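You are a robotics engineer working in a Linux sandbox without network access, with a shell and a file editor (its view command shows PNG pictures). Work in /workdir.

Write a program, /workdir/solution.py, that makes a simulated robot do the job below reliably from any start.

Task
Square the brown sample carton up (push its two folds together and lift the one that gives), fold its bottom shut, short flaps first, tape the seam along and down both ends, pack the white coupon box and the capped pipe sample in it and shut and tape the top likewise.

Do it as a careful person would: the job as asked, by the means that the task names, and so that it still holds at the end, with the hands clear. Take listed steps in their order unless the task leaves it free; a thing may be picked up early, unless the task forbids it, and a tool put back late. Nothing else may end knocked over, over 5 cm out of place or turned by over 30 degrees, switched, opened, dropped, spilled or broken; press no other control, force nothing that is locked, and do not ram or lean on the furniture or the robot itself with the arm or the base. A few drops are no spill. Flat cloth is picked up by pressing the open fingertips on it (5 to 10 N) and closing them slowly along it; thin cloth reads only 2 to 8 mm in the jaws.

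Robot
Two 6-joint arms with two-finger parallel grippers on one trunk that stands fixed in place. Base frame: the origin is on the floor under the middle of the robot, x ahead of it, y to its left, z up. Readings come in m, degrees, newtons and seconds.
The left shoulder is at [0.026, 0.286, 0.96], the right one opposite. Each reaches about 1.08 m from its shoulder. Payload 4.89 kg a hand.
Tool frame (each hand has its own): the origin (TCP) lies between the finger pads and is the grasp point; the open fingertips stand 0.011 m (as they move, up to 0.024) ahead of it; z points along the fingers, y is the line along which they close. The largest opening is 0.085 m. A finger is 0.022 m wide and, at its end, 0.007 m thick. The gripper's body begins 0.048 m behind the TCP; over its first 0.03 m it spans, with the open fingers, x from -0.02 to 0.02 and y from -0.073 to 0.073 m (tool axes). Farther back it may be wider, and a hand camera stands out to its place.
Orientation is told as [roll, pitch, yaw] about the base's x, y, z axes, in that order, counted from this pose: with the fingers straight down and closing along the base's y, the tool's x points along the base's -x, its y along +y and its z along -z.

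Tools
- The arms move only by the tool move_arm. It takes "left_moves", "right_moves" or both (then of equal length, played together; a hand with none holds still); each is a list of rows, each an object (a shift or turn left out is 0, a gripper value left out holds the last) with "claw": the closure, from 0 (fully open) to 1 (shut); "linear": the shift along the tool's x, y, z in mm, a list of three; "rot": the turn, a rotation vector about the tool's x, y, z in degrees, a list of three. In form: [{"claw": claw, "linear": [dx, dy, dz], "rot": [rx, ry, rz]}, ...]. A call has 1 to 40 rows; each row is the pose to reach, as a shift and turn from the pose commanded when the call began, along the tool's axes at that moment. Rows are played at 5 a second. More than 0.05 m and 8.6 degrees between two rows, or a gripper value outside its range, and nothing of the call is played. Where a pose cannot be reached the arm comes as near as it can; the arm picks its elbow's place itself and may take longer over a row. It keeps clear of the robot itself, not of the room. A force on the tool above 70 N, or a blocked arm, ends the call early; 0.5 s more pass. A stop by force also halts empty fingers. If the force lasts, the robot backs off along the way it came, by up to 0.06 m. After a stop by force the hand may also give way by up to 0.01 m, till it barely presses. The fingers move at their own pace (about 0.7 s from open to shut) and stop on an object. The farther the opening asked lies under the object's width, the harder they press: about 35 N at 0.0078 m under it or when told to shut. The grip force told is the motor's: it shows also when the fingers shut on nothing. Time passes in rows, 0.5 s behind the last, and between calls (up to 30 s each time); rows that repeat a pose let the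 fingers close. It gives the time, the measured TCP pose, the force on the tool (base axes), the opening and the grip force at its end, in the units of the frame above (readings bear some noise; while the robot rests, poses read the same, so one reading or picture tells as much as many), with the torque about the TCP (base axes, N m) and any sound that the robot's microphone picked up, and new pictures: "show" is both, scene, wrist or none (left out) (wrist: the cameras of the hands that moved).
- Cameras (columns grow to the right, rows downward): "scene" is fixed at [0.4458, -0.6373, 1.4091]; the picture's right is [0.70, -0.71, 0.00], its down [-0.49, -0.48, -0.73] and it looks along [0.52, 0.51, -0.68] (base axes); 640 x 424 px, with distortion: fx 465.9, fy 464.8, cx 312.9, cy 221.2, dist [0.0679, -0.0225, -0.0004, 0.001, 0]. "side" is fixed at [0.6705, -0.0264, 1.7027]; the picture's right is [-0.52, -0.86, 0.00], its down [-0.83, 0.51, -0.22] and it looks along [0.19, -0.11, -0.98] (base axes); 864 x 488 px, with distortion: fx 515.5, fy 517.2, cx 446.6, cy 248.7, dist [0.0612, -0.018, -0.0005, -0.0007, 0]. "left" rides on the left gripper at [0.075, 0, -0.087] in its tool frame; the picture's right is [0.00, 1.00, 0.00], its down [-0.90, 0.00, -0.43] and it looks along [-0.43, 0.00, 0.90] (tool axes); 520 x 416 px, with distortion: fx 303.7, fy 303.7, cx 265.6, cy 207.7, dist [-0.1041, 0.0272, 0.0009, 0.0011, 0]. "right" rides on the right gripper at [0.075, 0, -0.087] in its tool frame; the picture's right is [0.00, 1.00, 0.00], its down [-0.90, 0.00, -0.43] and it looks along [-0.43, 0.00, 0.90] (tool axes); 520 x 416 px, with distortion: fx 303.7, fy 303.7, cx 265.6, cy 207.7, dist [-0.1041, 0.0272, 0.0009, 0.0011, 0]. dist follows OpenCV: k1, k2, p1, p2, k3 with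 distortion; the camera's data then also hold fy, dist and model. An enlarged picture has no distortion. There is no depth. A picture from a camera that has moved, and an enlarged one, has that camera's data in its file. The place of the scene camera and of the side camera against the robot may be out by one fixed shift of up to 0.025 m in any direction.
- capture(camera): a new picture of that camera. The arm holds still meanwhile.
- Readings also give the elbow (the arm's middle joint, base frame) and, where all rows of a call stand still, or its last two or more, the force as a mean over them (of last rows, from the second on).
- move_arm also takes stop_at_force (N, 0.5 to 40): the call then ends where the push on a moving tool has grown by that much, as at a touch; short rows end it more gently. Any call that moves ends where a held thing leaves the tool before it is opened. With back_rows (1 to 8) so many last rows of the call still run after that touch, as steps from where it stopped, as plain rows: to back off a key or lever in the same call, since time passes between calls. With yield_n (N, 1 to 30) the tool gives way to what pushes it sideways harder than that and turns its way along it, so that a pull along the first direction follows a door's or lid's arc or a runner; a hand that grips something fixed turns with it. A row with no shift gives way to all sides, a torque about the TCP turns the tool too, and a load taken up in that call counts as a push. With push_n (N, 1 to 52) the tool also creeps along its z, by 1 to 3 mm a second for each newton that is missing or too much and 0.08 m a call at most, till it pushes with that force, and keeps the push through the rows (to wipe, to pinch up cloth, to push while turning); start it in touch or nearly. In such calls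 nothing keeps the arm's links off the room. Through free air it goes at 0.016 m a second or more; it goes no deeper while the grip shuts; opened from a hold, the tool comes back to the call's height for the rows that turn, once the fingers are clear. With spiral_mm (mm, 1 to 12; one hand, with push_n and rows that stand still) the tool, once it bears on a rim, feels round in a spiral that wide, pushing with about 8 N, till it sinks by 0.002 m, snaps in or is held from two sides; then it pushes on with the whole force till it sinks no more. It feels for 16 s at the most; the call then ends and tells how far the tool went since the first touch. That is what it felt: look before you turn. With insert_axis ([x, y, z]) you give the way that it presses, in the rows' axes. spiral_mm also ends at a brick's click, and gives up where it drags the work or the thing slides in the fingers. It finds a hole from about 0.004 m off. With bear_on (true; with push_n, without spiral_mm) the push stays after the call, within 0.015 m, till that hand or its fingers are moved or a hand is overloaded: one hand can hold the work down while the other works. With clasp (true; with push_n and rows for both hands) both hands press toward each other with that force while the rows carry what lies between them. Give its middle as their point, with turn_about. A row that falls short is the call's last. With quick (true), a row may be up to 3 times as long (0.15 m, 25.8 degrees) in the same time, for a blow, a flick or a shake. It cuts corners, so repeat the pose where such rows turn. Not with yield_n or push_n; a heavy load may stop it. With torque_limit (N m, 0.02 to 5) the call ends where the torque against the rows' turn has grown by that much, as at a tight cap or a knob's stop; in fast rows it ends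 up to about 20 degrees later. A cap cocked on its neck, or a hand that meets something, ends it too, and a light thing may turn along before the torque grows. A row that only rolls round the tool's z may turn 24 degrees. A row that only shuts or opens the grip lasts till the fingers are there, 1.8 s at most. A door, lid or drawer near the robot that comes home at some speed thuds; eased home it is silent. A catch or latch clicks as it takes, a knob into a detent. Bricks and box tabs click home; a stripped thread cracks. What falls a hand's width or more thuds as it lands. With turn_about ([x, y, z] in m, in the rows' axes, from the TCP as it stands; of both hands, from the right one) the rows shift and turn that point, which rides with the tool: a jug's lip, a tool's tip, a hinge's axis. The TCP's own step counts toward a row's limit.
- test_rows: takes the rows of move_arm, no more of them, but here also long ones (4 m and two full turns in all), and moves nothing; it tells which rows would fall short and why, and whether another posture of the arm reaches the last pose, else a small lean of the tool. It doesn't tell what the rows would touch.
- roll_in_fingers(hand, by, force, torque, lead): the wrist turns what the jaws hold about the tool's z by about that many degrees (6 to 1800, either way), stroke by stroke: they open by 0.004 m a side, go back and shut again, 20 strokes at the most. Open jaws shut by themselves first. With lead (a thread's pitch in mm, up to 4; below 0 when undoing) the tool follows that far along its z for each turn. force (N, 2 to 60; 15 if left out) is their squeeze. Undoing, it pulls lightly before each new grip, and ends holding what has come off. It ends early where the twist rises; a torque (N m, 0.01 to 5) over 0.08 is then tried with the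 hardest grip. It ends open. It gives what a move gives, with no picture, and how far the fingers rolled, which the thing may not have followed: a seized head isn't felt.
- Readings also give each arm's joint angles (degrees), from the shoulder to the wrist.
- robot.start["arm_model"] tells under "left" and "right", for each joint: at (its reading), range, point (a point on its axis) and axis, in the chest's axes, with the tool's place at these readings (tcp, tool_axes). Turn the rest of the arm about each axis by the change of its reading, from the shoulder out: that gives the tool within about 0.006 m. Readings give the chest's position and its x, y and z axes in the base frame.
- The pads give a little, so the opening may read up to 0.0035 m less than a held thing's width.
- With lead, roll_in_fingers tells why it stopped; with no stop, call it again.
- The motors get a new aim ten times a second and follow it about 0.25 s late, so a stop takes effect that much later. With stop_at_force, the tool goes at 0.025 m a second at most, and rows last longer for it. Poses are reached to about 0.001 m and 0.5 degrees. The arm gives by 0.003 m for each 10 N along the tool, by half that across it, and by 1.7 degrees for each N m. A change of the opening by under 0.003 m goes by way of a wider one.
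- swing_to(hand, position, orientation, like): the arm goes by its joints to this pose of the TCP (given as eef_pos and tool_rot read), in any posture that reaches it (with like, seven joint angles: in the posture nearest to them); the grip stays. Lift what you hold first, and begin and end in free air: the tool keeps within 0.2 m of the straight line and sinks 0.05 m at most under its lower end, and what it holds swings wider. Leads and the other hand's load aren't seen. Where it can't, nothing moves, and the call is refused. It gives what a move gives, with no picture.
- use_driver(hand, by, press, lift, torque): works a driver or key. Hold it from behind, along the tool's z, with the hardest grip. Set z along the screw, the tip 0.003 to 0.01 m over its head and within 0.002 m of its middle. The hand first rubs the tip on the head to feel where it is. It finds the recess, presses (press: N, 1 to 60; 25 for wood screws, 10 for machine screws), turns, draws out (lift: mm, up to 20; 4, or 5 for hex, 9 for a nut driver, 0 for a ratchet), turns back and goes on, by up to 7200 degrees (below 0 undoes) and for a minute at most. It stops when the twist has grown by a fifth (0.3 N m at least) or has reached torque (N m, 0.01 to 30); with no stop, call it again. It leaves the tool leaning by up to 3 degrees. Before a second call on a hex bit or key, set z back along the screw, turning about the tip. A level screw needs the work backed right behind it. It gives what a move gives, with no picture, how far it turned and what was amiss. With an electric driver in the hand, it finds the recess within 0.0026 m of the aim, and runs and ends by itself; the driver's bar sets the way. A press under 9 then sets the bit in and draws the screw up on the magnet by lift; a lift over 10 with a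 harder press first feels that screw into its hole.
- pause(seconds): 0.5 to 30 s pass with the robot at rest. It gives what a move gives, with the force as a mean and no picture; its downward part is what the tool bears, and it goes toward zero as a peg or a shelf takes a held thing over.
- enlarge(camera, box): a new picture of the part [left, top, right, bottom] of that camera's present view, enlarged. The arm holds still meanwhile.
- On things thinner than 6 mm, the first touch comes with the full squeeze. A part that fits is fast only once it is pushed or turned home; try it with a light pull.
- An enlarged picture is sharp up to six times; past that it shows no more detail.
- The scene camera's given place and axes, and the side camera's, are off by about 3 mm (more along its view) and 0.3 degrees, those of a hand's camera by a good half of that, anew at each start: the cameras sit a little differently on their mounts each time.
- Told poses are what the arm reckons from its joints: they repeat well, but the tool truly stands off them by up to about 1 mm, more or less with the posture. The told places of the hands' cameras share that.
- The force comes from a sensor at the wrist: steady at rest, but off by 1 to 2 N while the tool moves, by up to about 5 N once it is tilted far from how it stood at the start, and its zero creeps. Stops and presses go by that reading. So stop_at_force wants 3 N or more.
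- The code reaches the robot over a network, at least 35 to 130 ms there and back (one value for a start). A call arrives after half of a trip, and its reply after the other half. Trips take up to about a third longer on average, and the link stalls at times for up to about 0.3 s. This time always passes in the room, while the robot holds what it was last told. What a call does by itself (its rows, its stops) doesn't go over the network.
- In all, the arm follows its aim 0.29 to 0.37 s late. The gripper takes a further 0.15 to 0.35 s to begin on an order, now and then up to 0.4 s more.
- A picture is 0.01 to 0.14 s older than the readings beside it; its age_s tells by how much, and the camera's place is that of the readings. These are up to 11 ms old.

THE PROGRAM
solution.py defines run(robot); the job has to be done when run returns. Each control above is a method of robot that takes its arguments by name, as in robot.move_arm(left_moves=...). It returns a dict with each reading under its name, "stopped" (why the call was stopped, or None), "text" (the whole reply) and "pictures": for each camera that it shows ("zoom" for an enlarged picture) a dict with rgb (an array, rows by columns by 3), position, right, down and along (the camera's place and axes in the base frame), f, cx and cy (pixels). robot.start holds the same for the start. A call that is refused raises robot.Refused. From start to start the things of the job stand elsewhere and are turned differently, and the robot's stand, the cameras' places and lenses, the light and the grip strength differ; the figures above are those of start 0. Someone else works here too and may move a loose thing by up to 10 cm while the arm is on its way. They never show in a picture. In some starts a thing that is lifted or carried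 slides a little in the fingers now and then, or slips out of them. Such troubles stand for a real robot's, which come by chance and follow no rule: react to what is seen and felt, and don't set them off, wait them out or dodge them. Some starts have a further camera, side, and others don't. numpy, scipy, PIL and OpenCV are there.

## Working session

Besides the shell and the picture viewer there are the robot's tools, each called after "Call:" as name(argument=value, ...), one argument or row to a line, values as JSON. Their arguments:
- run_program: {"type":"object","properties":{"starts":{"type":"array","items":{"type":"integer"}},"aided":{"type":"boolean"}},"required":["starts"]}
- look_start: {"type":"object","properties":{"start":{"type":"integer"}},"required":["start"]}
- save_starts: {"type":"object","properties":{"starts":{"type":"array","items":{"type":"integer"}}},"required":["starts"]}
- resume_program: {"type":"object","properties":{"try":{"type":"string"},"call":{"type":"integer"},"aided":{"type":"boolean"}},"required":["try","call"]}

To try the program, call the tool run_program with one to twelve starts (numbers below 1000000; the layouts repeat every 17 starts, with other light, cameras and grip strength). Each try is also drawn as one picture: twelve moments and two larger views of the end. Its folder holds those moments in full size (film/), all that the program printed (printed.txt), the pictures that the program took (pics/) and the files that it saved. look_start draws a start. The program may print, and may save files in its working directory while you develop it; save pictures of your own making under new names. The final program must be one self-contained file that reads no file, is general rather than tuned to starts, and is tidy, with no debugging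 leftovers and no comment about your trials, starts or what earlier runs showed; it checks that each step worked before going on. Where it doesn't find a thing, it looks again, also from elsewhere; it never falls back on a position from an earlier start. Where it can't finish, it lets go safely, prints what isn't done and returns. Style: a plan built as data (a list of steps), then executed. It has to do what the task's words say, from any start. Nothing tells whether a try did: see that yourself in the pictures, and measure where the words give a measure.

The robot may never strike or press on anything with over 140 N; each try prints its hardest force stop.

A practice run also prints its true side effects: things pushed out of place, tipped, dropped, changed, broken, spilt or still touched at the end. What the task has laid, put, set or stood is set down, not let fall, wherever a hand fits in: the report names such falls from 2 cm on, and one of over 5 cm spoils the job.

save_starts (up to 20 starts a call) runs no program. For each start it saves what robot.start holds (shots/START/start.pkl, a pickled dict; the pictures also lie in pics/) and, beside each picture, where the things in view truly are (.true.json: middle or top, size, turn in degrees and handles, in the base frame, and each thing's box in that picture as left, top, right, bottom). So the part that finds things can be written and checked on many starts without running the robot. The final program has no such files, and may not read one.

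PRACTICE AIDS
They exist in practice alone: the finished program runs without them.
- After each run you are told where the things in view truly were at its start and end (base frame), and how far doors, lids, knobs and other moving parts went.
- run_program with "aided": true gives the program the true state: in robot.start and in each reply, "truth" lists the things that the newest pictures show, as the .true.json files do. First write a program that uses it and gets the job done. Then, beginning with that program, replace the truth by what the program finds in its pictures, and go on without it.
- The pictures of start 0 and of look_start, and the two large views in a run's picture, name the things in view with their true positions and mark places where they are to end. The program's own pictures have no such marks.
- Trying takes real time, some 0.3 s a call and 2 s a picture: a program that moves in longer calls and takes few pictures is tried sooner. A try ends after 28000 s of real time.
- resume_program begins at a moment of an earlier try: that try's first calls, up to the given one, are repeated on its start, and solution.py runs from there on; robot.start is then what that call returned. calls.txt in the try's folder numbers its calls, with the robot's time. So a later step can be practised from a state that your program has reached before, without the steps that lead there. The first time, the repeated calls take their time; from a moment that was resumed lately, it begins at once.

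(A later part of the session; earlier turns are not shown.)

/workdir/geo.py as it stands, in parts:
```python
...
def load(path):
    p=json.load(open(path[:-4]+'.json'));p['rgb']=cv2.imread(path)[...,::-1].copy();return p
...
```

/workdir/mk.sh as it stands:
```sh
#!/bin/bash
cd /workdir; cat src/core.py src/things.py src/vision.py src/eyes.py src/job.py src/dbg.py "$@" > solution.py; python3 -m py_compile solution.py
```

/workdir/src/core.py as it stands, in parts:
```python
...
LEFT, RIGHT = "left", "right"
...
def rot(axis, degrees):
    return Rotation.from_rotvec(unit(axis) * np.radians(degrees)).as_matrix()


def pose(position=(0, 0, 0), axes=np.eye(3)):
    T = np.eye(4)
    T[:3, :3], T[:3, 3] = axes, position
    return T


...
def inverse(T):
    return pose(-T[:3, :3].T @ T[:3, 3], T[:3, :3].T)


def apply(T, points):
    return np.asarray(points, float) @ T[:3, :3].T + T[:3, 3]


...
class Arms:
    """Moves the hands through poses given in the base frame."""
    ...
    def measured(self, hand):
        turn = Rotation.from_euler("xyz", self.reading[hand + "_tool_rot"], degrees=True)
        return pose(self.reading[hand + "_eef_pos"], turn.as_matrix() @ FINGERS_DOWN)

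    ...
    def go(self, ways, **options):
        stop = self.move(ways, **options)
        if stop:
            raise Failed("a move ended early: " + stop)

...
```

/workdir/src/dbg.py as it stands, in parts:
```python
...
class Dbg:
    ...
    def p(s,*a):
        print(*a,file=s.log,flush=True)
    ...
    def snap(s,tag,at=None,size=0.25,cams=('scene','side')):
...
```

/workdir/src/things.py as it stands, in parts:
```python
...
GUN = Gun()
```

Call:
run_program(
  starts=[0],
  aided=true,
)

```text
start 0: the program ran to its end; ended at 330 s after 144 calls; force stops 0; side effects: sample carton front bottom is still touched; tape gun is still touched; picture: runs/021_start0/film.png
truly, at the start (base frame, m): brown sample carton middle [0.806, -0.149, 0.742], turned -80.0 degrees; white coupon box middle [0.887, 0.082, 0.756], turned -154.0 degrees; brown sample carton inside top [0.763, -0.156, 0.818], turned -80.0 degrees; capped pipe sample middle [0.86, 0.173, 0.762], turned 8.0 degrees; brown sample carton front bottom flap middle [0.719, -0.163, 0.742], turned to 0.0 degrees (shut 90.0, open 0.0); brown sample carton back bottom flap middle [0.744, -0.311, 0.751], turned to 0.0 degrees (shut 90.0, open 0.0); brown sample carton left bottom flap middle [0.717, -0.128, 0.748], turned to 0.0 degrees (shut 90.0, open 0.0); brown sample carton right bottom flap middle [0.754, -0.345, 0.744], turned to -0.0 degrees (shut 90.0, open 0.0); brown sample carton left wall middle [0.801, -0.114, 0.748], turned to 2.0 degrees (shut 90.0, open 0.0); brown sample carton back wall middle [0.832, -0.296, 0.751], turned to 178.0 degrees (shut 90.0, open 0.0); brown sample carton right wall middle [0.838, -0.331, 0.744], turned to 2.0 degrees (shut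 90.0, open 0.0); brown sample carton left top flap middle [0.884, -0.1, 0.748], turned to 0.0 degrees (shut 90.0, open 0.0); brown sample carton front top flap middle [0.894, -0.134, 0.742], turned to 0.0 degrees (shut 90.0, open 0.0); brown sample carton back top flap middle [0.919, -0.281, 0.751], turned to 0.0 degrees (shut 90.0, open 0.0)
truly, at the end (base frame, m): brown sample carton middle [0.741, 0.032, 0.866], turned 180.0 degrees; white coupon box middle [0.806, 0.196, 0.756], turned -180.0 degrees; brown sample carton inside top [0.741, -0.045, 0.911], turned 180.0 degrees; capped pipe sample middle [0.687, 0.193, 0.762], turned 9.0 degrees; brown sample carton front bottom flap middle [0.741, -0.006, 0.917], turned to 90.3 degrees (shut 90.0, open 0.0); brown sample carton left bottom flap middle [0.815, -0.045, 0.913], turned to 90.0 degrees (shut 90.0, open 0.0); brown sample carton back bottom flap middle [0.741, -0.084, 0.917], turned to 90.2 degrees (shut 90.0, open 0.0); red tape gun middle [0.579, -0.045, 1.004], turned 1.0 degrees; brown sample carton right bottom flap middle [0.667, -0.045, 0.913], turned to 90.0 degrees (shut 90.0, open 0.0); brown sample carton left wall middle [0.853, -0.045, 0.866], turned to 89.6 degrees (shut 90.0, open 0.0); brown sample carton back wall middle [0.74, -0.122, 0.866], turned to 90.4 degrees (shut 90.0, open 0.0); brown sample carton right wall middle [0.629, -0.045, 0.866], turned to 89.6 degrees (shut 90.0, open 0.0); brown sample carton front top flap middle [0.741, 0.03, 0.778], turned to 2.0 degrees (shut 90.0, open 0.0); brown sample carton left top flap middle [0.853, -0.045, 0.781], turned to 0.0 degrees (shut 90.0, open 0.0); brown sample carton back top flap middle [0.74, -0.122, 0.778], turned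 to -0.5 degrees (shut 90.0, open 0.0); brown sample carton right top flap middle [0.629, -0.045, 0.781], turned to -0.0 degrees (shut 90.0, open 0.0)
truly, parts that move: brown sample carton front bottom flap turns from 90 (shut) to 0 (open) degrees: 0 at the start, -0.1 to 90.3 on the way, 90.3 at the end; brown sample carton back bottom flap turns from 90 (shut) to 0 (open) degrees: 0 at the start, 0 to 90.3 on the way, 90.2 at the end; brown sample carton left bottom flap turns from 90 (shut) to 0 (open) degrees: 0 at the start, -1.7 to 158.3 on the way, 90 at the end; brown sample carton right bottom flap turns from 90 (shut) to 0 (open) degrees: -0 at the start, -0.8 to 157.2 on the way, 90 at the end; brown sample carton left wall turns from 90 (shut) to 0 (open) degrees: 2 at the start, 2 to 135 on the way, 89.6 at the end; brown sample carton back wall turns from 90 (shut) to 0 (open) degrees: 178 at the start, 45 to 178 on the way, 90.4 at the end; brown sample carton right wall turns from 90 (shut) to 0 (open) degrees: 2 at the start, 2 to 135 on the way, 89.6 at the end; brown sample carton left top flap turns from 90 (shut) to 0 (open) degrees: 0 at the start, 0 to 0 on the way, 0 at the end
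FAILED tape the bottom the blade did not cut the tape
```

```bash
cd /workdir && cat $(find $(ls -d runs/* | tail -1) -name log.txt)
```

```text
== find the things
#1  L[680,100,1160] F[0.2,0.9,-0.3] o85.3 R[680,-381,1160] F[-0.1,0.0,0.1] o85.3 W=2.0 C[806,-149,742] y-80 t0
  look1 carton [ 0.819  -0.222   9.5125] [0.36] 2.0 (0.0, 0.0) (0.0, 0.0) err (array([ 0.6,  0.9, -0.2]), -80.0, 0) 5.6s
  look2 coupon box [ 0.8864  0.0819 25.0519] [0.6] err (array([-0.6, -0.1]), -154.0) 4.1s
  look3 pipe sample [0.8574 0.1709 0.    ] [0.75] err (array([-2.6, -2.1]), 8.0) 2.6s
  look4 tape gun [ 0.782  -0.5466 -4.4827] [0.5] err None 5.5s
== make room
#7 test_rows W=2.0 C[806,-149,742] y-80 t0
#8  L[857,171,853] F[0.1,0.4,-0.4] o70.5 W=2.0 C[806,-149,742] y-80 t0
  look5 pipe sample [0.859 0.172 0.   ] [0.62] err (array([-1., -1.]), 8.0) 1.5s
#10  L[857,170,783] F[0.3,-0.7,-0.2] o70.5 W=2.0
#11  L[857,171,783] F[0.1,-0.2,0.0] o50.7 W=2.0
#12  L[683,193,798] F[0.3,-0.3,-1.7] o50.7 W=2.0
#13  L[683,194,783] F[-0.2,-0.7,0.3] o50.7 | stopped in row 7 (left hand): touch W=2.0
#14  L[683,194,783] F[0.2,-0.8,-0.8] o69.9 W=2.0
#15  L[683,194,874] F[1.6,-0.7,0.0] o69.9 W=2.0
  look6 pipe sample [0.6858 0.193  0.    ] [0.63] err (array([-1.2,  0. ]), 9.0) 1.8s
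#17 test_rows W=2.0 C[806,-149,742] y-80 t0
#18  L[886,82,841] F[0.2,-0.8,-0.3] o69.9 W=2.0 C[806,-149,742] y-80 t0
  look7 coupon box [ 0.8866  0.0814 25.0519] [0.6] err (array([-0.4, -0.6]), -154.0) 1.9s
#20  L[886,82,772] F[0.7,-1.0,-0.4] o69.9 W=2.0 C[806,-149,742] y-80 t0
#21  L[886,82,772] F[0.4,-0.2,2.8] o49.9 W=2.0 C[806,-149,742] y-80 t0
#22  L[805,196,787] F[0.0,-0.6,-2.7] o49.9 W=2.0 C[806,-149,742] y-80 t0
#23  L[805,196,772] F[0.0,-0.7,-1.9] o49.9 | stopped in row 7 (left hand): touch W=2.0 C[806,-149,742] y-80 t0
#24  L[805,196,772] F[-0.2,-0.3,-0.1] o70.5 W=2.0 C[806,-149,742] y-80 t0
#25  L[805,196,861] F[-0.1,-1.2,-0.6] o70.5 W=2.0 C[806,-149,742] y-80 t0
  look8 coupon box [0.8053 0.1954 0.    ] [0.59] err (array([-0.7, -0.6]), -180.0) 2.1s
#27  L[806,195,981] F[0.2,-0.8,0.0] o70.5 R[680,-381,1160] F[0.1,0.0,-0.2] o85.3 W=2.0
#28  L[635,151,1160] F[-0.3,0.0,0.5] o85.3 R[635,-249,1160] F[0.5,0.5,0.4] o85.3 
== slide the flat carton between the hands
  look9 carton [ 0.819  -0.222   8.8331] [0.36] 2.0 (0.0, 0.0) (0.0, 0.0) err (array([ 1.5,  1.1, -0.2]), -80.0, 0) 3.9s
#31  L[795,-80,786] F[-1.2,0.7,0.4] o0.0 R[838,-366,792] F[0.8,0.8,1.1] o0.0 W=2.0 C[806,-149,742] y-80 t0
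#32  L[795,-80,775] F[-3.0,0.0,9.2] o0.0 R[838,-365,779] F[-0.6,0.7,8.9] o0.0 W=2.0 C[807,-149,742] y-80 t0
#33  L[732,17,774] F[0.2,-1.8,9.4] o0.0 R[734,-271,779] F[2.5,-2.7,8.1] o0.0 W=2.0 C[741,-61,742] y-88 t0
#34  L[732,18,890] F[-1.8,0.5,-0.4] o0.0 R[732,-270,895] F[0.3,0.1,0.7] o0.0 W=2.0 C[741,-61,742] y-88 t0
#35  L[635,150,1160] F[-1.1,-0.6,0.0] o85.3 R[635,-251,1160] F[0.8,0.4,0.6] o84.8 W=2.0 C[741,-61,742] y-88 t0
  look10 carton [ 0.742  -0.135   1.6987] [0.34] 2.0 (0.0, 0.0) (0.0, 0.0) err (array([-1.2,  0.9, -0.2]), -88.0, 0) 3.9s
== push the folds together
#38  L[736,69,793] F[-0.1,-0.6,0.4] o51.2 R[749,-339,793] F[-0.1,0.7,0.1] o50.7 W=2.0 C[741,-61,742] y-88 t0
#39  L[736,70,763] F[1.0,-0.5,0.1] o51.2 R[748,-339,762] F[-0.2,-0.3,-0.1] o50.7 W=2.0 C[741,-61,742] y-88 t0
#40  L[738,60,763] F[-0.3,41.8,3.9] o51.2 R[750,-330,763] F[0.2,-42.3,0.8] o50.7 W=2.2 C[742,-60,742] y-88 t0
#41  L[738,60,763] F[-0.8,42.5,3.1] o51.2 R[749,-328,786] F[0.6,-40.2,4.7] o50.7 W=11.1 C[742,-60,742] y-88 t0
#42  L[737,61,763] F[-0.4,17.4,0.0] o51.2 R[749,-326,797] F[0.5,-18.3,1.8] o50.7 W=15.2 C[742,-60,742] y-88 t0
#43  L[737,62,762] F[-0.4,13.0,-1.0] o51.2 R[748,-287,861] F[0.2,-10.1,6.7] o51.2 W=46.6 C[742,-61,742] y-88 t0
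#44  L[736,64,765] F[-0.7,0.3,-0.9] o51.2 R[746,-230,893] F[-0.6,-1.3,0.3] o50.7 W=75.6 C[742,-64,747] y-88 t2
#45  L[736,68,765] F[-0.5,4.2,-1.3] o51.2 R[744,-174,903] F[-0.3,-4.0,0.4] o50.7 W=97.3 C[741,-62,750] y-88 t2
#46  L[736,58,763] F[0.3,-0.5,0.6] o51.2 R[747,-314,818] F[0.0,0.2,0.2] o50.7 W=38.0 C[741,-64,742] y-88 t0
#47  L[736,73,763] F[-0.4,-0.8,0.1] o51.2 R[748,-330,818] F[-0.2,0.4,-0.5] o50.7 W=38.0 C[741,-64,742] y-88 t0
#48  L[736,73,883] F[-0.2,-0.5,-0.6] o51.2 R[748,-329,938] F[0.1,0.1,-0.3] o50.7 W=38.0 C[741,-64,742] y-88 t0
#49  L[635,149,1160] F[-1.0,-0.5,0.3] o85.3 R[635,-250,1160] F[0.6,0.6,0.1] o84.8 W=38.0 C[741,-64,742] y-88 t0
  look11 carton [ 0.741  -0.124   2.0622] [0.16 0.12 0.11 0.12 0.15 0.19 0.29 0.16 0.14 0.12 0.13] 40 (0.0, 0.0) (0.0, 0.0) err (array([-2.1, -2.6, -0.2]), -88.0, 0) 6.3s
== set the carton square and stand it bottom up
#52  L[573,-43,814] F[-0.6,1.1,0.1] o38.0 R[583,-264,811] F[-0.2,-1.2,1.1] o38.5 W=38.0 C[741,-64,742] y-88 t0
#53  L[637,-20,797] F[-0.9,1.0,-0.1] o38.0 R[645,-242,794] F[-0.4,-1.9,0.6] o38.5 W=37.6 C[746,-62,742] y-87 t0
#54  L[638,-20,798] F[-0.7,3.0,2.7] o3.6 R[645,-242,795] F[-0.3,-1.4,3.7] o3.6 W=39.3 C[748,-62,742] y-87 t0
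#55  L[634,98,805] F[0.0,4.0,0.7] o3.6 R[640,-125,807] F[-2.4,-5.5,1.5] o3.6 W=135.0 ft=2 lb=-2 rb=2 C[748,-67,743] y-87 t2
#56  L[634,98,804] F[0.0,3.7,-2.2] o3.6 R[641,-124,808] F[-2.6,-5.2,4.6] o3.6 W=135.0 ft=2 lb=-2 rb=2 C[749,-68,745] y-87 t2
#57  L[635,41,829] F[-1.1,3.6,-0.9] o3.6 R[643,-182,829] F[-0.9,-2.7,0.8] o3.6 W=89.9 ft=1 lb=-1 rb=2 C[748,-66,743] y-87 t1
#58  L[740,62,977] F[1.2,1.4,0.8] o3.6 R[740,-161,980] F[0.8,-0.4,8.5] o3.6 W=89.6 ft=1 C[656,-49,868] y-90 t90
#59  L[740,63,975] F[0.7,3.9,11.6] o3.6 R[740,-160,980] F[0.1,1.8,28.6] o3.6 W=89.5 ft=1 C[656,-47,866] y-90 t90
#60  L[740,63,975] F[0.4,-0.7,-0.5] o38.0 R[741,-160,980] F[0.0,0.0,-0.9] o38.0 W=89.4 ft=1 C[657,-48,866] y-90 t90
#61  L[739,62,1040] F[1.0,-0.6,-1.1] o38.0 R[741,-162,1040] F[-0.3,0.3,-1.6] o38.0 W=89.4 ft=1 C[657,-48,866] y-90 t90
#62  L[634,150,1161] F[-1.0,-0.9,0.3] o85.3 R[635,-250,1160] F[0.4,0.8,0.5] o84.8 W=89.4 ft=1 C[657,-48,866] y-90 t90
  look12 carton [ 0.732 -0.049  0.   ] [0.33 0.11] 90.0 (0.0, 0.0) (0.0, 0.0) err (array([-1.8, -1. ,  1.3]), -90.0, 90) 4.0s
== fold the bottom's short flaps
#65  L[733,108,981] F[-0.9,-0.2,0.4] o0.0 R[733,-206,981] F[0.6,0.8,0.0] o0.0 W=89.4 ft=1 C[657,-48,866] y-90 t90
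#66  L[733,13,944] F[-1.0,0.4,4.1] o0.0 R[733,-111,945] F[1.0,0.1,4.2] o0.0 W=87.9 ft=1 lb=86 rb=85 C[657,-46,866] y-90 t90
#67  L[733,34,892] F[0.2,-1.8,2.0] o0.0 R[733,-131,893] F[-0.3,2.4,2.9] o0.0 W=87.9 ft=1 lb=158 rb=157 C[657,-46,866] y-90 t90
#68  L[733,24,969] F[-0.8,-0.8,0.1] o0.0 R[732,-123,969] F[0.2,1.0,-0.4] o0.0 W=87.9 ft=1 lb=86 rb=85 C[656,-46,866] y-90 t90
#69  L[733,25,1040] F[-0.4,0.1,-0.3] o0.0 R[732,-123,1040] F[0.5,1.0,-0.2] o0.0 W=87.9 ft=1 lb=86 rb=85 C[656,-46,866] y-90 t90
#70  L[635,151,1160] F[-0.7,-0.1,0.2] o85.3 R[636,-250,1160] F[0.8,0.6,0.0] o85.3 W=87.9 ft=1 lb=86 rb=85 C[656,-46,866] y-90 t90
  look13 carton [ 0.732  -0.05   -0.5543] [0.28 0.25 0.26] 90.0 (90.0, 0.0) (0.0, 0.0) err (array([-0.8, -3.3,  1.3]), -90.0, 90) 4.3s
== turn the bottom seam toward the robot
#73  L[655,-49,1036] F[-0.1,0.5,0.8] o42.4 W=87.9 ft=1 lb=86 rb=85 C[656,-46,866] y-90 t90
#74  L[655,-49,976] F[0.1,0.4,1.1] o42.4 W=87.9 ft=1 lb=86 rb=85 C[656,-46,866] y-90 t90
#75  L[655,-49,976] F[-0.5,0.5,1.3] o3.6 W=87.7 ft=1 lb=85 rb=85 C[654,-46,866] y-90 t90
#76  L[735,26,977] F[0.7,-0.1,0.3] o3.6 W=87.4 lb=85 rb=85 C[738,26,866] y180 t90
#77  L[735,26,977] F[0.3,-0.1,0.1] o42.9 W=87.4 lb=85 rb=85 C[738,26,866] y180 t90
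#78  L[735,26,1040] F[0.0,0.9,-0.2] o42.9 R[636,-250,1160] F[0.8,0.5,0.3] o85.3 W=87.4 lb=85 rb=85 C[738,26,866] y180 t90
#79  L[635,150,1160] F[-0.6,0.5,0.8] o85.3 R[635,-250,1160] F[0.8,0.5,0.4] o85.3 W=87.4 lb=85 rb=85 C[738,26,866] y180 t90
  look14 carton [ 0.735  -0.049  -0.5543] [0.25 0.07] 90.0 (90.0, 0.0) (0.0, 0.0) err (array([-2.3,  1.8,  1.3]), 180.0, 90) 4.3s
== fold the bottom's long flaps
#82  L[736,73,978] F[-0.8,0.6,0.5] o59.3 R[733,-171,977] F[0.6,0.8,0.4] o60.1 W=87.4 lb=85 rb=85 C[738,26,866] y180 t90
#83  L[736,-6,966] F[-3.1,7.6,4.5] o60.1 R[735,-92,965] F[1.9,-5.5,4.2] o60.3 W=89.2 bb=55 fb=57 lb=88 rb=88 C[737,30,866] y179 t90
#84  L[735,-17,940] F[-2.3,5.8,7.6] o60.1 R[735,-82,940] F[0.8,-3.7,8.7] o60.3 W=89.2 bb=90 bt=1 fb=90 lb=90 rb=90 C[737,29,866] y179 t90
#85  L[736,21,987] F[-0.9,0.1,0.2] o59.3 R[733,-120,986] F[0.5,0.8,0.2] o59.5 W=89.3 bb=47 bt=1 fb=47 lb=87 rb=87 C[737,30,866] y179 t90
#86  L[736,21,1040] F[-1.1,-0.2,-0.3] o59.3 R[734,-120,1040] F[0.9,0.1,-0.6] o59.5 W=89.3 bb=47 bt=1 fb=47 lb=87 rb=87 C[737,30,866] y179 t90
#87  L[635,150,1160] F[-0.5,0.6,-0.1] o85.3 R[634,-250,1160] F[0.6,0.6,-0.1] o85.3 W=89.3 bb=47 bt=1 fb=47 lb=87 rb=87 C[737,30,866] y179 t90
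  look15 carton [ 0.735  -0.047  -1.1085] [0.26 0.13] 90.0 (90.0, 50.0) (0.0, 0.0) err (array([-0.5, -0.2,  1.3]), 179.0, 90) 4.4s
== take the tape gun for the bottom
#90  R[687,-552,989] F[-0.1,0.1,0.0] o85.3 W=89.3 bb=47 fb=47 lb=87 rb=87 C[737,30,866] y179 t90
  look16 tape gun [ 0.7803 -0.5481 -4.7816] [0.61] err (array([-0.7,  0.9]), -5.0) 4.1s
#92  R[815,-550,829] F[-0.8,-0.9,0.8] o59.3 W=89.3 bb=47 fb=47 lb=87 rb=87 C[737,30,866] y179 t90
  look17 tape gun [ 0.7814 -0.5484 -4.7816] [0.35] err (array([0.4, 0.6]), -5.0) 2.4s
#94  R[815,-550,770] F[-0.6,-0.7,0.9] o59.3 W=89.3 bb=47 fb=47 lb=87 rb=87 C[737,30,866] y179 t90
#95  R[815,-550,770] F[0.0,-1.1,0.9] o22.1 W=89.3 bb=47 fb=47 lb=87 rb=87 C[737,30,866] y179 t90
#98  R[815,-550,1019] F[-0.3,-0.7,-3.1] o22.1 W=89.3 bb=47 fb=47 lb=87 rb=87 C[737,30,866] y179 t90
== tape the bottom
#99  R[786,-249,1192] F[1.2,0.5,-4.2] o22.1 W=89.3 bb=47 bt=1 fb=47 lb=87 rb=87 C[737,30,866] y179 t90
  look20 carton [ 0.735  -0.047  -1.1085] [0.17] 90.0 (90.0, 50.0) (0.0, 0.0) err (array([-0.5, -0.2,  1.3]), 179.0, 90) 4.5s
#104  L[675,-47,1013] F[-2.1,1.0,0.4] o85.3 R[786,-249,1192] F[1.0,0.8,-3.8] o22.1 W=89.3 bb=47 bt=1 fb=47 lb=87 rb=87 C[737,30,866] y179 t90
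#105  L[676,-47,934] F[-0.3,-0.7,17.0] o86.8 R[785,-249,1192] F[1.0,0.4,-4.4] o22.1 W=89.4 bb=90 fb=90 ft=1 lb=90 rb=90 C[737,30,866] y179 t90
#106  L[675,-47,934] F[0.3,0.6,16.6] o86.8 R[880,-51,1066] F[1.1,0.2,-4.3] o22.1 W=89.4 bb=90 fb=90 ft=2 lb=90 rb=90 C[737,31,866] y179 t90
#107  L[675,-47,934] F[-0.1,1.1,16.6] o86.8 R[864,-51,1067] F[3.7,0.3,-4.2] o22.1 W=89.4 bb=90 fb=90 ft=2 lb=90 rb=90 C[737,31,866] y179 t90
#108  L[675,-47,934] F[-0.3,0.9,16.5] o86.8 R[862,-50,1067] F[4.2,0.4,-4.1] o22.1 W=89.4 bb=90 fb=90 ft=2 lb=90 rb=90 C[737,31,866] y179 t90
#109  L[675,-47,934] F[-0.6,1.2,16.1] o86.8 R[860,-50,1067] F[5.1,0.3,-4.1] o22.1 W=89.5 bb=90 fb=90 ft=2 lb=90 rb=90 C[737,31,866] y179 t90
#110  L[675,-47,934] F[-1.0,1.6,15.5] o86.8 R[858,-50,1082] F[5.5,0.6,-4.7] o22.1 | heard: rip W=89.5 bb=90 fb=90 ft=2 lb=90 rb=90 C[737,31,866] y179 t90
#111  L[676,-46,933] F[-1.8,1.6,15.9] o86.8 R[858,-51,1098] F[5.7,0.0,-5.3] o22.1 | heard: rip W=89.5 bb=90 fb=90 ft=2 lb=90 rb=90 C[736,31,866] y179 t90
#112  L[676,-46,933] F[-2.0,1.4,15.3] o86.8 R[857,-51,1114] F[6.2,0.3,-5.0] o22.1 | heard: rip W=89.6 bb=90 fb=90 ft=1 lb=90 rb=90 C[736,31,866] y179 t90
#113  L[676,-46,933] F[-1.4,1.2,14.7] o86.8 R[853,-50,1132] F[1.5,0.5,-4.5] o22.1 W=89.6 bb=90 fb=90 ft=1 lb=90 rb=90 C[736,31,866] y179 t90
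#114  L[676,-46,933] F[-1.0,1.0,15.3] o86.8 R[844,-51,1135] F[5.1,0.7,0.8] o22.1 | heard: rip W=89.6 bb=90 fb=90 ft=1 lb=90 rb=90 C[736,31,866] y179 t90
#115  L[676,-46,933] F[-0.3,0.8,14.6] o86.8 R[824,-51,1136] F[2.4,0.5,5.4] o22.1 | heard: rip W=89.6 bb=90 fb=90 ft=1 lb=90 rb=90 C[736,31,866] y179 t90
#116  L[676,-46,933] F[-0.6,1.0,14.9] o86.8 R[806,-50,1136] F[2.3,0.6,2.4] o22.1 | heard: rip W=89.6 bb=90 fb=90 ft=1 lb=90 rb=90 C[736,31,866] y179 t90
#117  L[676,-46,933] F[-0.5,0.8,15.1] o86.8 R[786,-49,1136] F[2.3,0.3,3.9] o22.1 | heard: rip W=89.6 bb=90 fb=90 ft=1 lb=90 rb=90 C[736,31,866] y179 t90
#118  L[676,-46,933] F[0.1,0.7,15.1] o86.8 R[768,-49,1136] F[2.2,0.4,2.8] o22.1 | heard: rip W=89.6 bb=90 fb=90 ft=1 lb=90 rb=90 C[736,31,866] y179 t90
#119  L[676,-46,933] F[-0.7,1.0,14.7] o86.8 R[749,-49,1136] F[2.1,0.7,3.0] o22.1 | heard: rip W=89.6 bb=90 fb=90 ft=1 lb=90 rb=90 C[736,31,866] y179 t90
#120  L[676,-47,949] F[-1.4,1.7,0.6] o85.3 | stopped in row 4 (left hand): the held thing left the tool; the commanded pose is now the measured one W=89.6 bb=90 fb=90 ft=1 lb=90 rb=90 C[736,31,866] y179 t90
#121  L[755,94,983] F[-1.6,-0.1,-0.3] o85.3 R[750,-48,1136] F[1.6,0.7,-3.6] o22.1 W=89.6 bb=90 fb=90 ft=1 lb=90 rb=90 C[736,31,866] y179 t90
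#122  R[749,-49,1136] F[0.7,1.0,2.6] o22.1 W=89.6 bb=90 fb=90 ft=1 lb=90 rb=90 C[736,30,866] y179 t90
#123  R[704,-48,1135] F[2.1,0.3,2.5] o22.1 | heard: rip W=89.6 bb=90 fb=90 ft=1 lb=90 rb=90 C[736,30,866] y179 t90
#124  R[666,-47,1130] F[1.4,-0.1,3.1] o22.1 | heard: rip W=89.6 bb=90 fb=90 ft=1 lb=90 rb=90 C[736,30,866] y179 t90
#125  R[628,-47,1123] F[1.4,0.2,1.3] o22.1 W=89.6 bb=90 fb=90 ft=1 lb=90 rb=90 C[736,30,866] y179 t90
#126  R[590,-45,1113] F[1.1,0.9,2.3] o22.1 | heard: rip W=89.6 bb=90 fb=90 ft=1 lb=90 rb=90 C[736,30,866] y179 t90
#127  R[555,-44,1102] F[0.9,-0.3,0.8] o22.1 | heard: rip W=89.6 bb=90 fb=90 ft=1 lb=90 rb=90 C[736,30,866] y179 t90
#128  R[521,-44,1087] F[0.9,0.1,0.6] o22.1 | heard: rip W=89.6 bb=90 fb=90 ft=1 lb=90 rb=90 C[736,30,866] y179 t90
#129  R[488,-43,1070] F[1.1,-0.4,2.2] o22.1 | heard: rip W=89.6 bb=90 fb=90 ft=1 lb=90 rb=90 C[736,30,866] y179 t90
#130  L[755,-6,937] F[-1.3,0.6,0.3] o85.3 W=89.6 bb=90 fb=90 ft=1 lb=90 rb=90 C[736,30,866] y179 t90
#131  L[755,-6,934] F[-3.8,0.0,18.6] o85.5 W=89.6 bb=90 fb=90 ft=1 lb=90 rb=90 C[736,31,866] y179 t90
#132  L[755,-6,934] F[-4.3,-0.3,18.8] o85.5 R[463,-42,1056] F[0.7,-0.4,-3.3] o22.1 W=89.6 bb=90 fb=90 ft=1 lb=90 rb=90 C[736,31,866] y179 t90
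#133  L[755,-6,934] F[-4.0,-0.3,18.8] o85.5 R[466,-42,1047] F[-1.3,-0.1,-4.3] o22.1 W=89.6 bb=90 fb=90 ft=1 lb=90 rb=90 C[736,31,866] y179 t90
#134  L[755,-6,934] F[-3.5,-0.5,19.0] o85.5 R[468,-43,1048] F[-3.5,0.3,-3.8] o22.1 | heard: rip W=89.6 bb=90 fb=90 ft=1 lb=90 rb=90 C[736,31,866] y179 t90
#135  L[755,-6,934] F[-3.5,-0.3,19.1] o85.5 R[468,-43,1036] F[-3.5,0.0,-3.1] o22.1 | heard: rip W=89.6 bb=90 fb=90 ft=1 lb=90 rb=90 C[736,31,866] y179 t90
#136  L[755,-6,934] F[-2.6,0.1,19.3] o85.5 R[468,-43,1023] F[-4.2,-0.4,-3.1] o22.1 | heard: rip W=89.6 bb=90 fb=90 ft=1 lb=90 rb=90 C[736,31,866] y179 t90
#137  L[755,-6,934] F[-2.0,0.1,18.6] o85.5 R[469,-43,1010] F[-4.3,-0.1,-3.1] o22.4 W=89.6 bb=90 fb=90 ft=1 lb=90 rb=90 C[736,31,866] y179 t90
#138  L[756,-6,934] F[-2.1,-0.2,18.6] o85.5 R[469,-43,999] F[-4.3,0.1,-3.1] o22.4 W=89.6 bb=90 fb=90 ft=1 lb=90 rb=90 C[737,31,866] y179 t90
#139  L[756,-6,934] F[-2.3,0.3,18.9] o85.5 R[494,-43,1020] F[-2.9,-0.1,-4.2] o22.4 W=89.6 bb=90 fb=90 ft=1 lb=90 rb=90 C[737,31,866] y179 t90
#140  L[756,-6,934] F[-1.6,-0.1,18.4] o85.5 R[501,-43,1027] F[-6.2,0.5,-1.7] o22.4 W=89.6 bb=90 fb=90 ft=1 lb=90 rb=90 C[737,31,866] y179 t90
#141  L[756,-6,934] F[1.1,-1.5,17.9] o85.5 R[509,-43,1033] F[-9.2,1.1,0.6] o22.4 W=89.6 bb=90 fb=90 ft=1 lb=90 rb=90 C[737,30,866] y179 t90
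#142  L[756,-6,934] F[1.9,-1.3,17.3] o85.5 R[518,-44,1039] F[-12.5,0.9,3.1] o22.4 W=89.6 bb=90 fb=90 ft=1 lb=90 rb=90 C[738,31,866] y179 t90
#143  L[756,-6,933] F[2.0,-0.6,16.4] o86.1 R[527,-44,1045] F[-13.9,0.5,5.2] o22.9 W=89.6 bb=90 fb=90 ft=2 lb=90 rb=90 C[739,31,866] y180 t90
#144  L[757,-5,933] F[3.4,-0.8,15.6] o86.3 R[536,-44,1050] F[-13.5,0.3,5.7] o22.9 W=89.6 bb=90 fb=90 ft=2 lb=90 rb=90 C[741,32,866] y180 t90
FAILED Traceback (most recent call last):
  File "solution.py", line 1026, in run
    try: step(job,*args)
         ~~~~^^^^^^^^^^^
  File "solution.py", line 914, in tape
    raise Failed("the blade did not cut the tape")
<run_path>.Failed: the blade did not cut the tape
```

View /workdir/runs/021_start0/film.png

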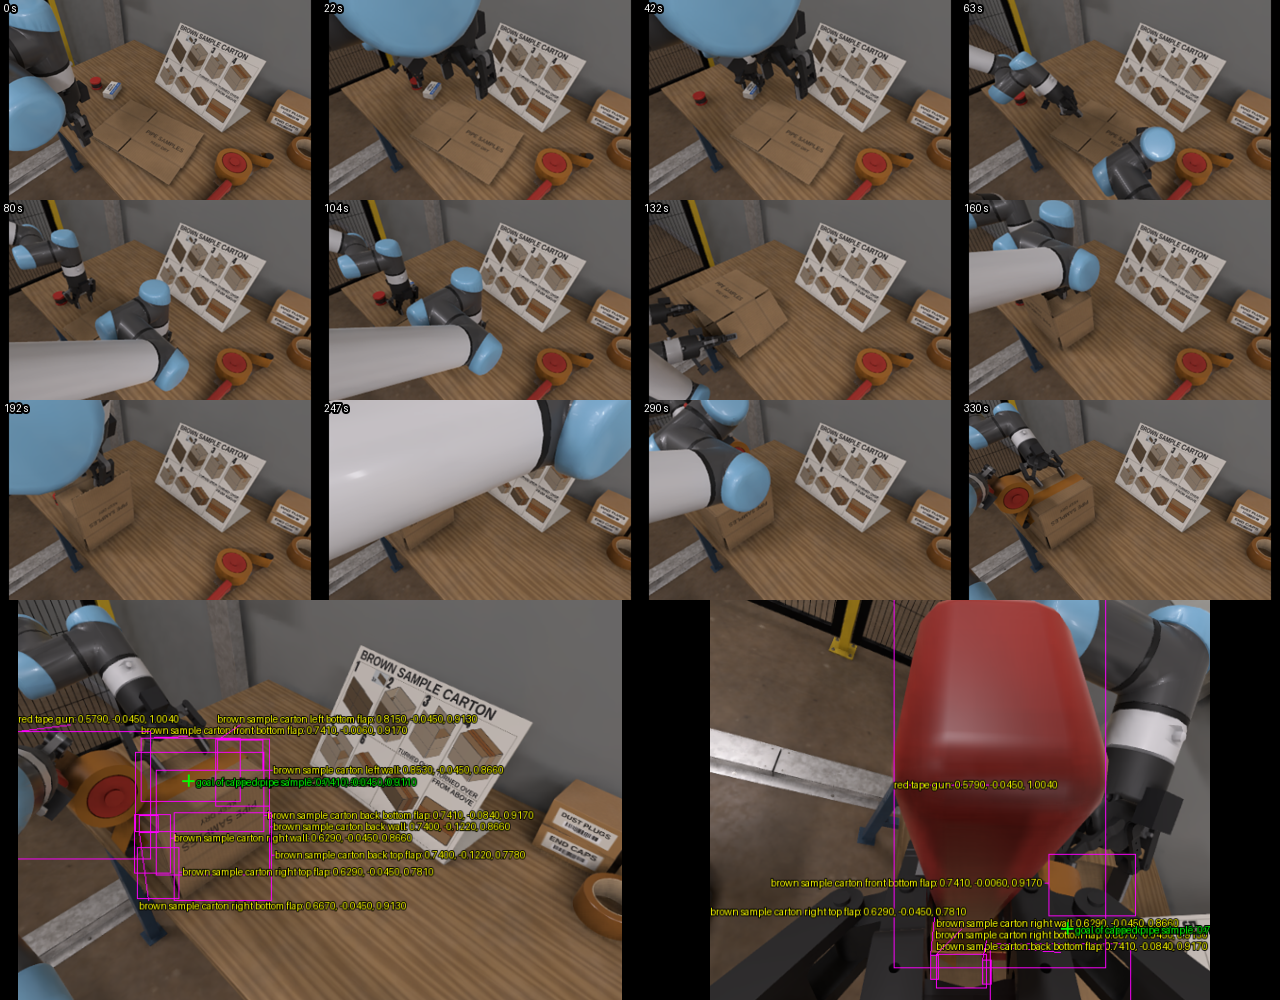

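```bash
cd /workdir && cat exp/e12.py; for d in runs/016* runs/017*; do echo $d; tail -32 $(find $d -name log.txt) | cut -c1-170; done
```

```text
def run(robot):
    R,A=begin(robot)
    B=pose([0.7393,-0.029,0.918],rot(Z,1.3))
    def gun(x,z,l): return gunpose(B,x,z,l)
    A.go(right=gun(-0.107,0.009,55),speed=0.04,spin=15,hold=3)
    for a in np.radians([0,15,30,45,60,75,90]):
        A.go(right=gun(-0.1135-0.010*np.sin(a),0.010*np.cos(a)-0.004*np.sin(a),55),speed=0.02,hold=3)
    A.go(right=gun(-0.1235,-0.01,55),speed=0.02,hold=3)
    x=-0.1235
    while A.force(RIGHT)[0]>-4 and x<-0.114:
        x+=0.001; A.go(right=gun(x,-0.01,55),speed=0.02,hold=3)
    for z in (-0.02,-0.03,-0.04,-0.05,-0.06):
        A.go(right=gun(x,z,55),speed=0.02,hold=3)
    for l in (50,46,43,40,37):
        A.go(right=gun(x,-0.06,l),speed=0.03,hold=3)
        R.p(l,A.reading['right_moment'])
        if 'snap' in A.reading['text']: break
    A.go(right=gun(-0.16,-0.06,45),speed=0.03,hold=3)
    A.go(left=shifted(A.told[LEFT],Z*0.02));A.go(left=shifted(A.told[LEFT],Z*0.05))
    A.go(right=[gun(-0.16,0.05,30),shifted(gun(-0.05,0.05,20),-Y*0.25)])
    A.go(left=[pose([0.6,0.2,1.05],pitch(30)),view([0.42,0.05,0.92],[0.63,-0.03,0.9],-Z)])
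    zoom(R,'a','left',[130,100,390,308])
    A.go(left=[pose([0.6,0.2,1.05],pitch(30)),view([0.95,0.17,1.02],[0.85,-0.03,0.9],[1,0.3,0])])
    zoom(R,'a','left',[130,100,390,308])
    R.snap('g',[0.69,-0.28,1.0],0.08)
runs/016_start4
#8  L[679,-31,934] F[-0.4,-0.2,9.5] o86.4 R[864,-28,1072] F[4.3,1.7,-3.7] o22.0 | heard: rip W=87.8 bb=88 fb=89 ft=2 lb=98 rb=95 C[740,49,866] y-179 t90
#9  L[679,-31,934] F[-0.5,0.1,9.5] o86.4 R[864,-27,1118] F[3.6,1.5,-4.1] o22.0 | heard: rip, rip W=87.9 bb=88 fb=89 ft=2 lb=98 rb=95 C[740,49,866] y-179 t90
#10  L[679,-31,933] F[-1.0,-0.9,8.1] o86.4 R[857,-27,1131] F[0.7,1.6,-2.1] o22.0 W=87.9 bb=89 fb=91 ft=2 lb=98 rb=95 C[740,49,866] y-179 t90
#11  L[680,-31,933] F[0.5,-0.7,7.3] o86.0 R[823,-28,1132] F[-0.3,1.6,-0.4] o22.0 | heard: rip W=87.9 bb=90 fb=91 ft=1 lb=98 rb=95 C[740,49,866] y-179 t90
#12  L[680,-31,933] F[0.5,-0.2,6.6] o86.0 R[764,-30,1132] F[0.4,1.6,-0.3] o22.0 | heard: rip, rip W=87.9 bb=90 fb=91 ft=1 lb=98 rb=95 C[740,49,866] y-179 t90
  snap t2 #14 W=87.9 bb=90 fb=91 ft=1 lb=98 rb=95 C[740,49,866] y-179 t90
#15  L[680,-31,938] F[1.4,0.3,-0.4] o85.2 | heard: rip stopped in row 3 (left hand): the held thing left the tool; the commanded pose is now the measured one W=87.9 bb=90
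#16  L[778,123,984] F[0.6,-1.9,-0.7] o85.2 W=87.9 bb=90 fb=90 ft=1 lb=98 rb=95 C[740,49,866] y-179 t90
#17  R[591,-34,1110] F[1.1,2.0,0.5] o22.0 | heard: rip, rip, rip W=87.9 bb=90 fb=90 ft=1 lb=98 rb=95 C[740,49,866] y-179 t90
#18  R[502,-35,1080] F[1.5,1.0,-0.1] o22.0 | heard: rip, rip W=87.9 bb=90 fb=90 ft=1 lb=98 rb=95 C[740,49,866] y-179 t90
#19  L[778,23,939] F[0.1,-2.0,-0.7] o85.2 W=87.9 bb=90 fb=90 ft=1 lb=98 rb=95 C[740,49,866] y-179 t90
#20  L[778,23,934] F[-0.7,-2.2,7.7] o85.2 W=87.9 bb=90 fb=90 ft=1 lb=98 rb=95 C[740,49,866] y-179 t90
#21  L[778,23,934] F[0.8,-2.3,7.1] o85.2 R[482,-36,1072] F[-7.6,1.6,9.6] o22.0 W=87.9 bb=90 fb=90 ft=1 lb=98 rb=95 C[740,49,866] y-179 t90
#22  L[778,23,934] F[0.7,-1.9,7.0] o85.6 R[485,-36,1050] F[-1.2,1.2,-4.7] o22.0 W=87.9 bb=90 fb=90 ft=1 lb=98 rb=95 C[741,49,866] y-178 t90
#23  L[778,23,934] F[0.8,-1.8,6.7] o85.6 R[485,-35,1036] F[-1.4,1.5,-4.5] o22.0 W=87.9 bb=90 fb=90 ft=1 lb=98 rb=95 C[741,49,866] y-178 t90
#24  L[778,23,934] F[0.8,-1.9,6.6] o85.6 R[485,-35,1020] F[-0.1,1.8,-4.0] o22.0 W=87.9 bb=90 fb=90 ft=1 lb=98 rb=95 C[741,49,866] y-178 t90
  snap t5 #27 W=87.9 bb=90 fb=90 ft=1 lb=98 rb=95 C[741,49,866] y-178 t90
#28  L[778,23,934] F[0.9,-2.9,6.7] o85.6 R[499,-35,1031] F[-2.0,1.4,-4.2] o22.0 W=87.9 bb=90 fb=90 ft=1 lb=98 rb=95 C[741,49,866] y-178 t90
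45 [-0.12, 0.7, 0.0]
#29  L[778,23,933] F[0.8,-2.8,7.0] o85.6 R[513,-34,1042] F[-3.1,1.6,-4.4] o22.0 | heard: snap W=87.9 bb=90 fb=90 ft=1 lb=98 rb=95 C[741,49,866] y-178 t90
40 [-0.1, 0.66, -0.12]
#30  L[779,23,933] F[1.6,-3.1,7.3] o85.6 R[524,-34,1049] F[-3.6,1.6,-4.0] o22.0 W=87.9 bb=90 fb=90 ft=1 lb=98 rb=95 C[741,48,866] y-178 t90
36 [-0.16, 0.8, -0.11]
#31  L[779,23,933] F[1.7,-3.0,7.3] o85.6 R[536,-34,1054] F[-3.9,2.5,-4.0] o22.0 W=87.9 bb=90 fb=90 ft=1 lb=98 rb=95 C[741,48,866] y-178 t90
32 [-0.12, 0.66, -0.18]
#32  L[779,23,933] F[2.0,-2.5,6.9] o85.6 R[547,-34,1060] F[-5.2,2.0,-1.9] o22.0 W=87.9 bb=90 fb=90 ft=1 lb=98 rb=95 C[741,48,866] y-178 t90
28 [-0.16, 0.67, -0.16]
#33  L[779,23,933] F[2.2,-2.3,6.6] o85.6 R[558,-34,1066] F[-6.2,1.6,1.7] o22.0 W=88.0 bb=90 fb=90 ft=1 lb=98 rb=95 C[741,48,866] y-178 t90
24 [-0.33, 0.8, -0.06]
  snap t6 #34 W=88.0 bb=90 fb=90 ft=1 lb=98 rb=95 C[741,48,866] y-178 t90
#35  L[779,23,933] F[1.2,-1.8,6.6] o85.6 R[538,-34,1064] F[0.5,2.1,-4.0] o22.0 W=88.0 bb=90 fb=90 ft=1 lb=98 rb=95 C[741,48,866] y-178 t90
  snap t6 #36 W=88.0 bb=90 fb=90 ft=1 lb=98 rb=95 C[741,48,866] y-178 t90
runs/017_start4
#7  L[778,23,933] F[-0.3,-2.3,7.1] o85.2 R[473,-36,1063] F[0.4,2.1,-3.5] o22.0 W=87.9 bb=90 fb=90 ft=1 lb=98 rb=95 C[740,49,866] y-179 t90
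#8  L[778,23,933] F[-0.4,-2.5,7.1] o85.2 R[471,-36,1060] F[0.6,1.5,-4.6] o22.0 W=87.9 bb=90 fb=90 ft=1 lb=98 rb=95 C[740,49,866] y-179 t90
#9  L[778,23,933] F[-0.3,-2.8,7.2] o85.2 R[470,-36,1057] F[1.0,1.3,-4.2] o22.0 W=87.9 bb=90 fb=90 ft=1 lb=98 rb=95 C[740,49,866] y-179 t90
#10  L[778,23,933] F[-0.6,-2.5,7.0] o85.2 R[470,-36,1054] F[1.0,1.5,-3.9] o22.0 W=87.9 bb=90 fb=90 ft=1 lb=98 rb=95 C[740,49,866] y-179 t90
#11  L[778,23,933] F[-0.3,-2.9,7.3] o85.2 R[470,-36,1049] F[0.9,1.8,-3.5] o22.0 W=87.9 bb=90 fb=90 ft=1 lb=98 rb=95 C[740,49,866] y-179 t90
#12  L[778,23,933] F[-0.2,-2.7,7.4] o85.2 R[470,-36,1048] F[0.3,1.9,-4.0] o22.0 W=87.9 bb=90 fb=90 ft=1 lb=98 rb=95 C[740,49,866] y-179 t90
#13  L[778,23,933] F[-0.1,-2.4,7.2] o85.2 R[472,-36,1048] F[-0.9,2.0,-4.2] o22.0 W=87.9 bb=90 fb=90 ft=1 lb=98 rb=95 C[740,49,866] y-179 t90
#14  L[778,23,933] F[0.1,-2.2,7.2] o85.2 R[473,-36,1048] F[-1.3,1.9,-4.3] o22.0 W=87.9 bb=90 fb=90 ft=1 lb=98 rb=95 C[740,49,866] y-179 t90
#15  L[778,23,934] F[0.3,-2.5,6.8] o85.2 R[473,-36,1048] F[-1.9,1.6,-4.0] o22.0 W=87.9 bb=90 fb=90 ft=1 lb=98 rb=95 C[740,49,866] y-179 t90
#16  L[778,23,934] F[1.2,-2.2,6.7] o85.2 R[474,-36,1048] F[-2.9,1.9,-4.1] o22.0 W=87.9 bb=90 fb=90 ft=1 lb=98 rb=95 C[740,48,866] y-179 t90
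#17  L[778,23,934] F[1.3,-2.2,6.6] o85.2 R[475,-36,1048] F[-3.6,2.1,-3.9] o22.0 | heard: rip W=87.9 bb=90 fb=90 ft=1 lb=98 rb=95 C[740,48,866] y-178 t90
#18  L[779,23,934] F[1.6,-2.1,6.2] o85.2 R[476,-36,1048] F[-3.2,2.5,-4.7] o22.0 W=87.9 bb=90 fb=90 ft=1 lb=98 rb=95 C[740,48,866] y-178 t90
#19  L[779,23,934] F[2.1,-2.2,6.2] o85.6 R[477,-36,1048] F[-3.3,2.1,-4.8] o22.0 W=87.9 bb=90 fb=90 ft=1 lb=98 rb=95 C[741,48,866] y-178 t90
#20  L[779,23,934] F[2.1,-2.1,6.3] o85.6 R[478,-36,1048] F[-4.8,1.9,-4.8] o22.0 W=87.9 bb=90 fb=90 ft=1 lb=98 rb=95 C[741,49,866] y-178 t90
#21  L[779,23,934] F[2.3,-2.3,6.5] o85.6 R[479,-36,1038] F[-3.4,1.2,-3.6] o22.0 | heard: rip W=88.0 bb=90 fb=90 ft=2 lb=98 rb=95 C[741,49,866] y-178 t90
#22  L[779,23,934] F[2.0,-2.5,6.2] o85.6 R[478,-36,1028] F[-3.6,1.7,-3.4] o22.0 W=88.0 bb=90 fb=90 ft=2 lb=98 rb=95 C[741,49,866] y-178 t90
#23  L[779,23,934] F[1.8,-2.6,6.2] o85.6 R[478,-36,1018] F[-3.5,1.3,-3.9] o22.0 | heard: rip W=88.0 bb=90 fb=90 ft=2 lb=98 rb=95 C[741,49,866] y-178 t90
#24  L[779,23,934] F[1.7,-2.2,6.3] o85.6 R[478,-36,1008] F[-3.8,1.5,-3.5] o22.0 W=88.0 bb=90 fb=90 ft=2 lb=98 rb=95 C[741,49,866] y-178 t90
#25  L[779,23,934] F[1.9,-2.3,5.5] o85.6 R[478,-36,998] F[-3.3,1.8,-4.3] o22.0 W=88.0 bb=90 fb=90 ft=2 lb=98 rb=95 C[741,49,866] y-178 t90
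#26  L[779,23,934] F[1.3,-1.6,5.6] o85.6 R[491,-35,1010] F[-2.3,1.3,-5.1] o22.0 W=88.0 bb=90 fb=90 ft=2 lb=98 rb=95 C[741,49,866] y-178 t90
50 [-0.04, 0.72, -0.02]
#27  L[779,23,934] F[1.3,-2.1,5.6] o85.6 R[502,-35,1019] F[-2.3,1.7,-4.1] o22.0 W=88.0 bb=90 fb=90 ft=2 lb=98 rb=95 C[741,49,866] y-178 t90
46 [-0.15, 0.72, -0.04]
#28  L[779,23,934] F[1.4,-2.1,5.3] o85.6 R[510,-35,1025] F[-4.0,2.3,-3.5] o22.0 | heard: snap W=88.0 bb=90 fb=90 ft=2 lb=98 rb=95 C[741,49,866] y-178 t90
43 [-0.14, 0.66, -0.12]
#29  L[779,23,934] F[1.4,-1.9,5.8] o85.6 R[460,-36,1022] F[0.9,1.1,-4.8] o22.0 W=88.0 bb=90 fb=90 ft=2 lb=98 rb=95 C[741,49,866] y-178 t90
#30  L[778,23,949] F[0.8,-1.7,-0.8] o85.2 R[460,-36,1022] F[0.4,1.9,-4.8] o22.0 W=88.0 bb=90 fb=90 ft=2 lb=98 rb=95 C[741,49,866] y-178 t90
#31  L[778,23,1000] F[0.2,-0.9,-1.4] o85.2 R[460,-36,1022] F[0.4,1.6,-4.7] o22.0 W=88.0 bb=90 fb=90 ft=2 lb=98 rb=95 C[741,49,866] y-178 t90
#32  R[654,-282,1163] F[-0.3,2.3,-4.0] o22.0 W=88.0 bb=90 fb=90 ft=2 lb=98 rb=95 C[741,49,866] y-178 t90
#33  L[525,10,937] F[1.0,-1.1,-0.4] o85.2 R[654,-282,1162] F[-0.2,1.2,-4.4] o22.0 W=88.0 bb=90 fb=90 ft=2 lb=98 rb=95 C[741,49,866] y-178 t90
#35  L[879,90,975] F[-0.5,-2.1,-0.7] o85.2 R[654,-282,1162] F[-0.5,1.4,-4.2] o22.0 W=88.0 bb=90 fb=90 ft=2 lb=98 rb=95 C[741,49,866] y-178 t90
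  snap g #40 W=88.0 bb=90 fb=90 ft=2 lb=98 rb=95 C[741,49,866] y-178 t90
```

```bash
cd /workdir
cat > exp/e15.py <<'EOF'
def run(robot):
    R=Dbg(robot); A=Arms(R)
    R.snap('a',[0.6,-0.045,0.9],0.1,cams=('scene',))
    T=A.measured(RIGHT); G=T@inverse(GUN.grasp); roller=apply(G,GUN.roller+GUN.height*Z); R.p(roller)
    for l in (49,46,44,42,40):
        A.go({RIGHT:pose(roller,rot(Y,55-l))@pose(-roller)@T},hold=3); R.p(l,A.reading['right_moment'])
        R.snap('a',[0.6,-0.045,0.9],0.1,cams=('scene',))
EOF
./mk.sh exp/e15.py; python3 - <<'EOF'
import pickle,cv2,glob
f=glob.glob('/workdir/runs/021*/**/look016.pkl',recursive=True)[0]
L=pickle.load(open(f,'rb')); im=cv2.imdecode(L['pics']['right']['rgb'],1)[...,::-1]
cv2.imwrite('/workdir/v/b.png',cv2.resize(im[50:330,140:400],None,fx=3,fy=3,interpolation=cv2.INTER_CUBIC))
EOF
```

```text
(no output)
```

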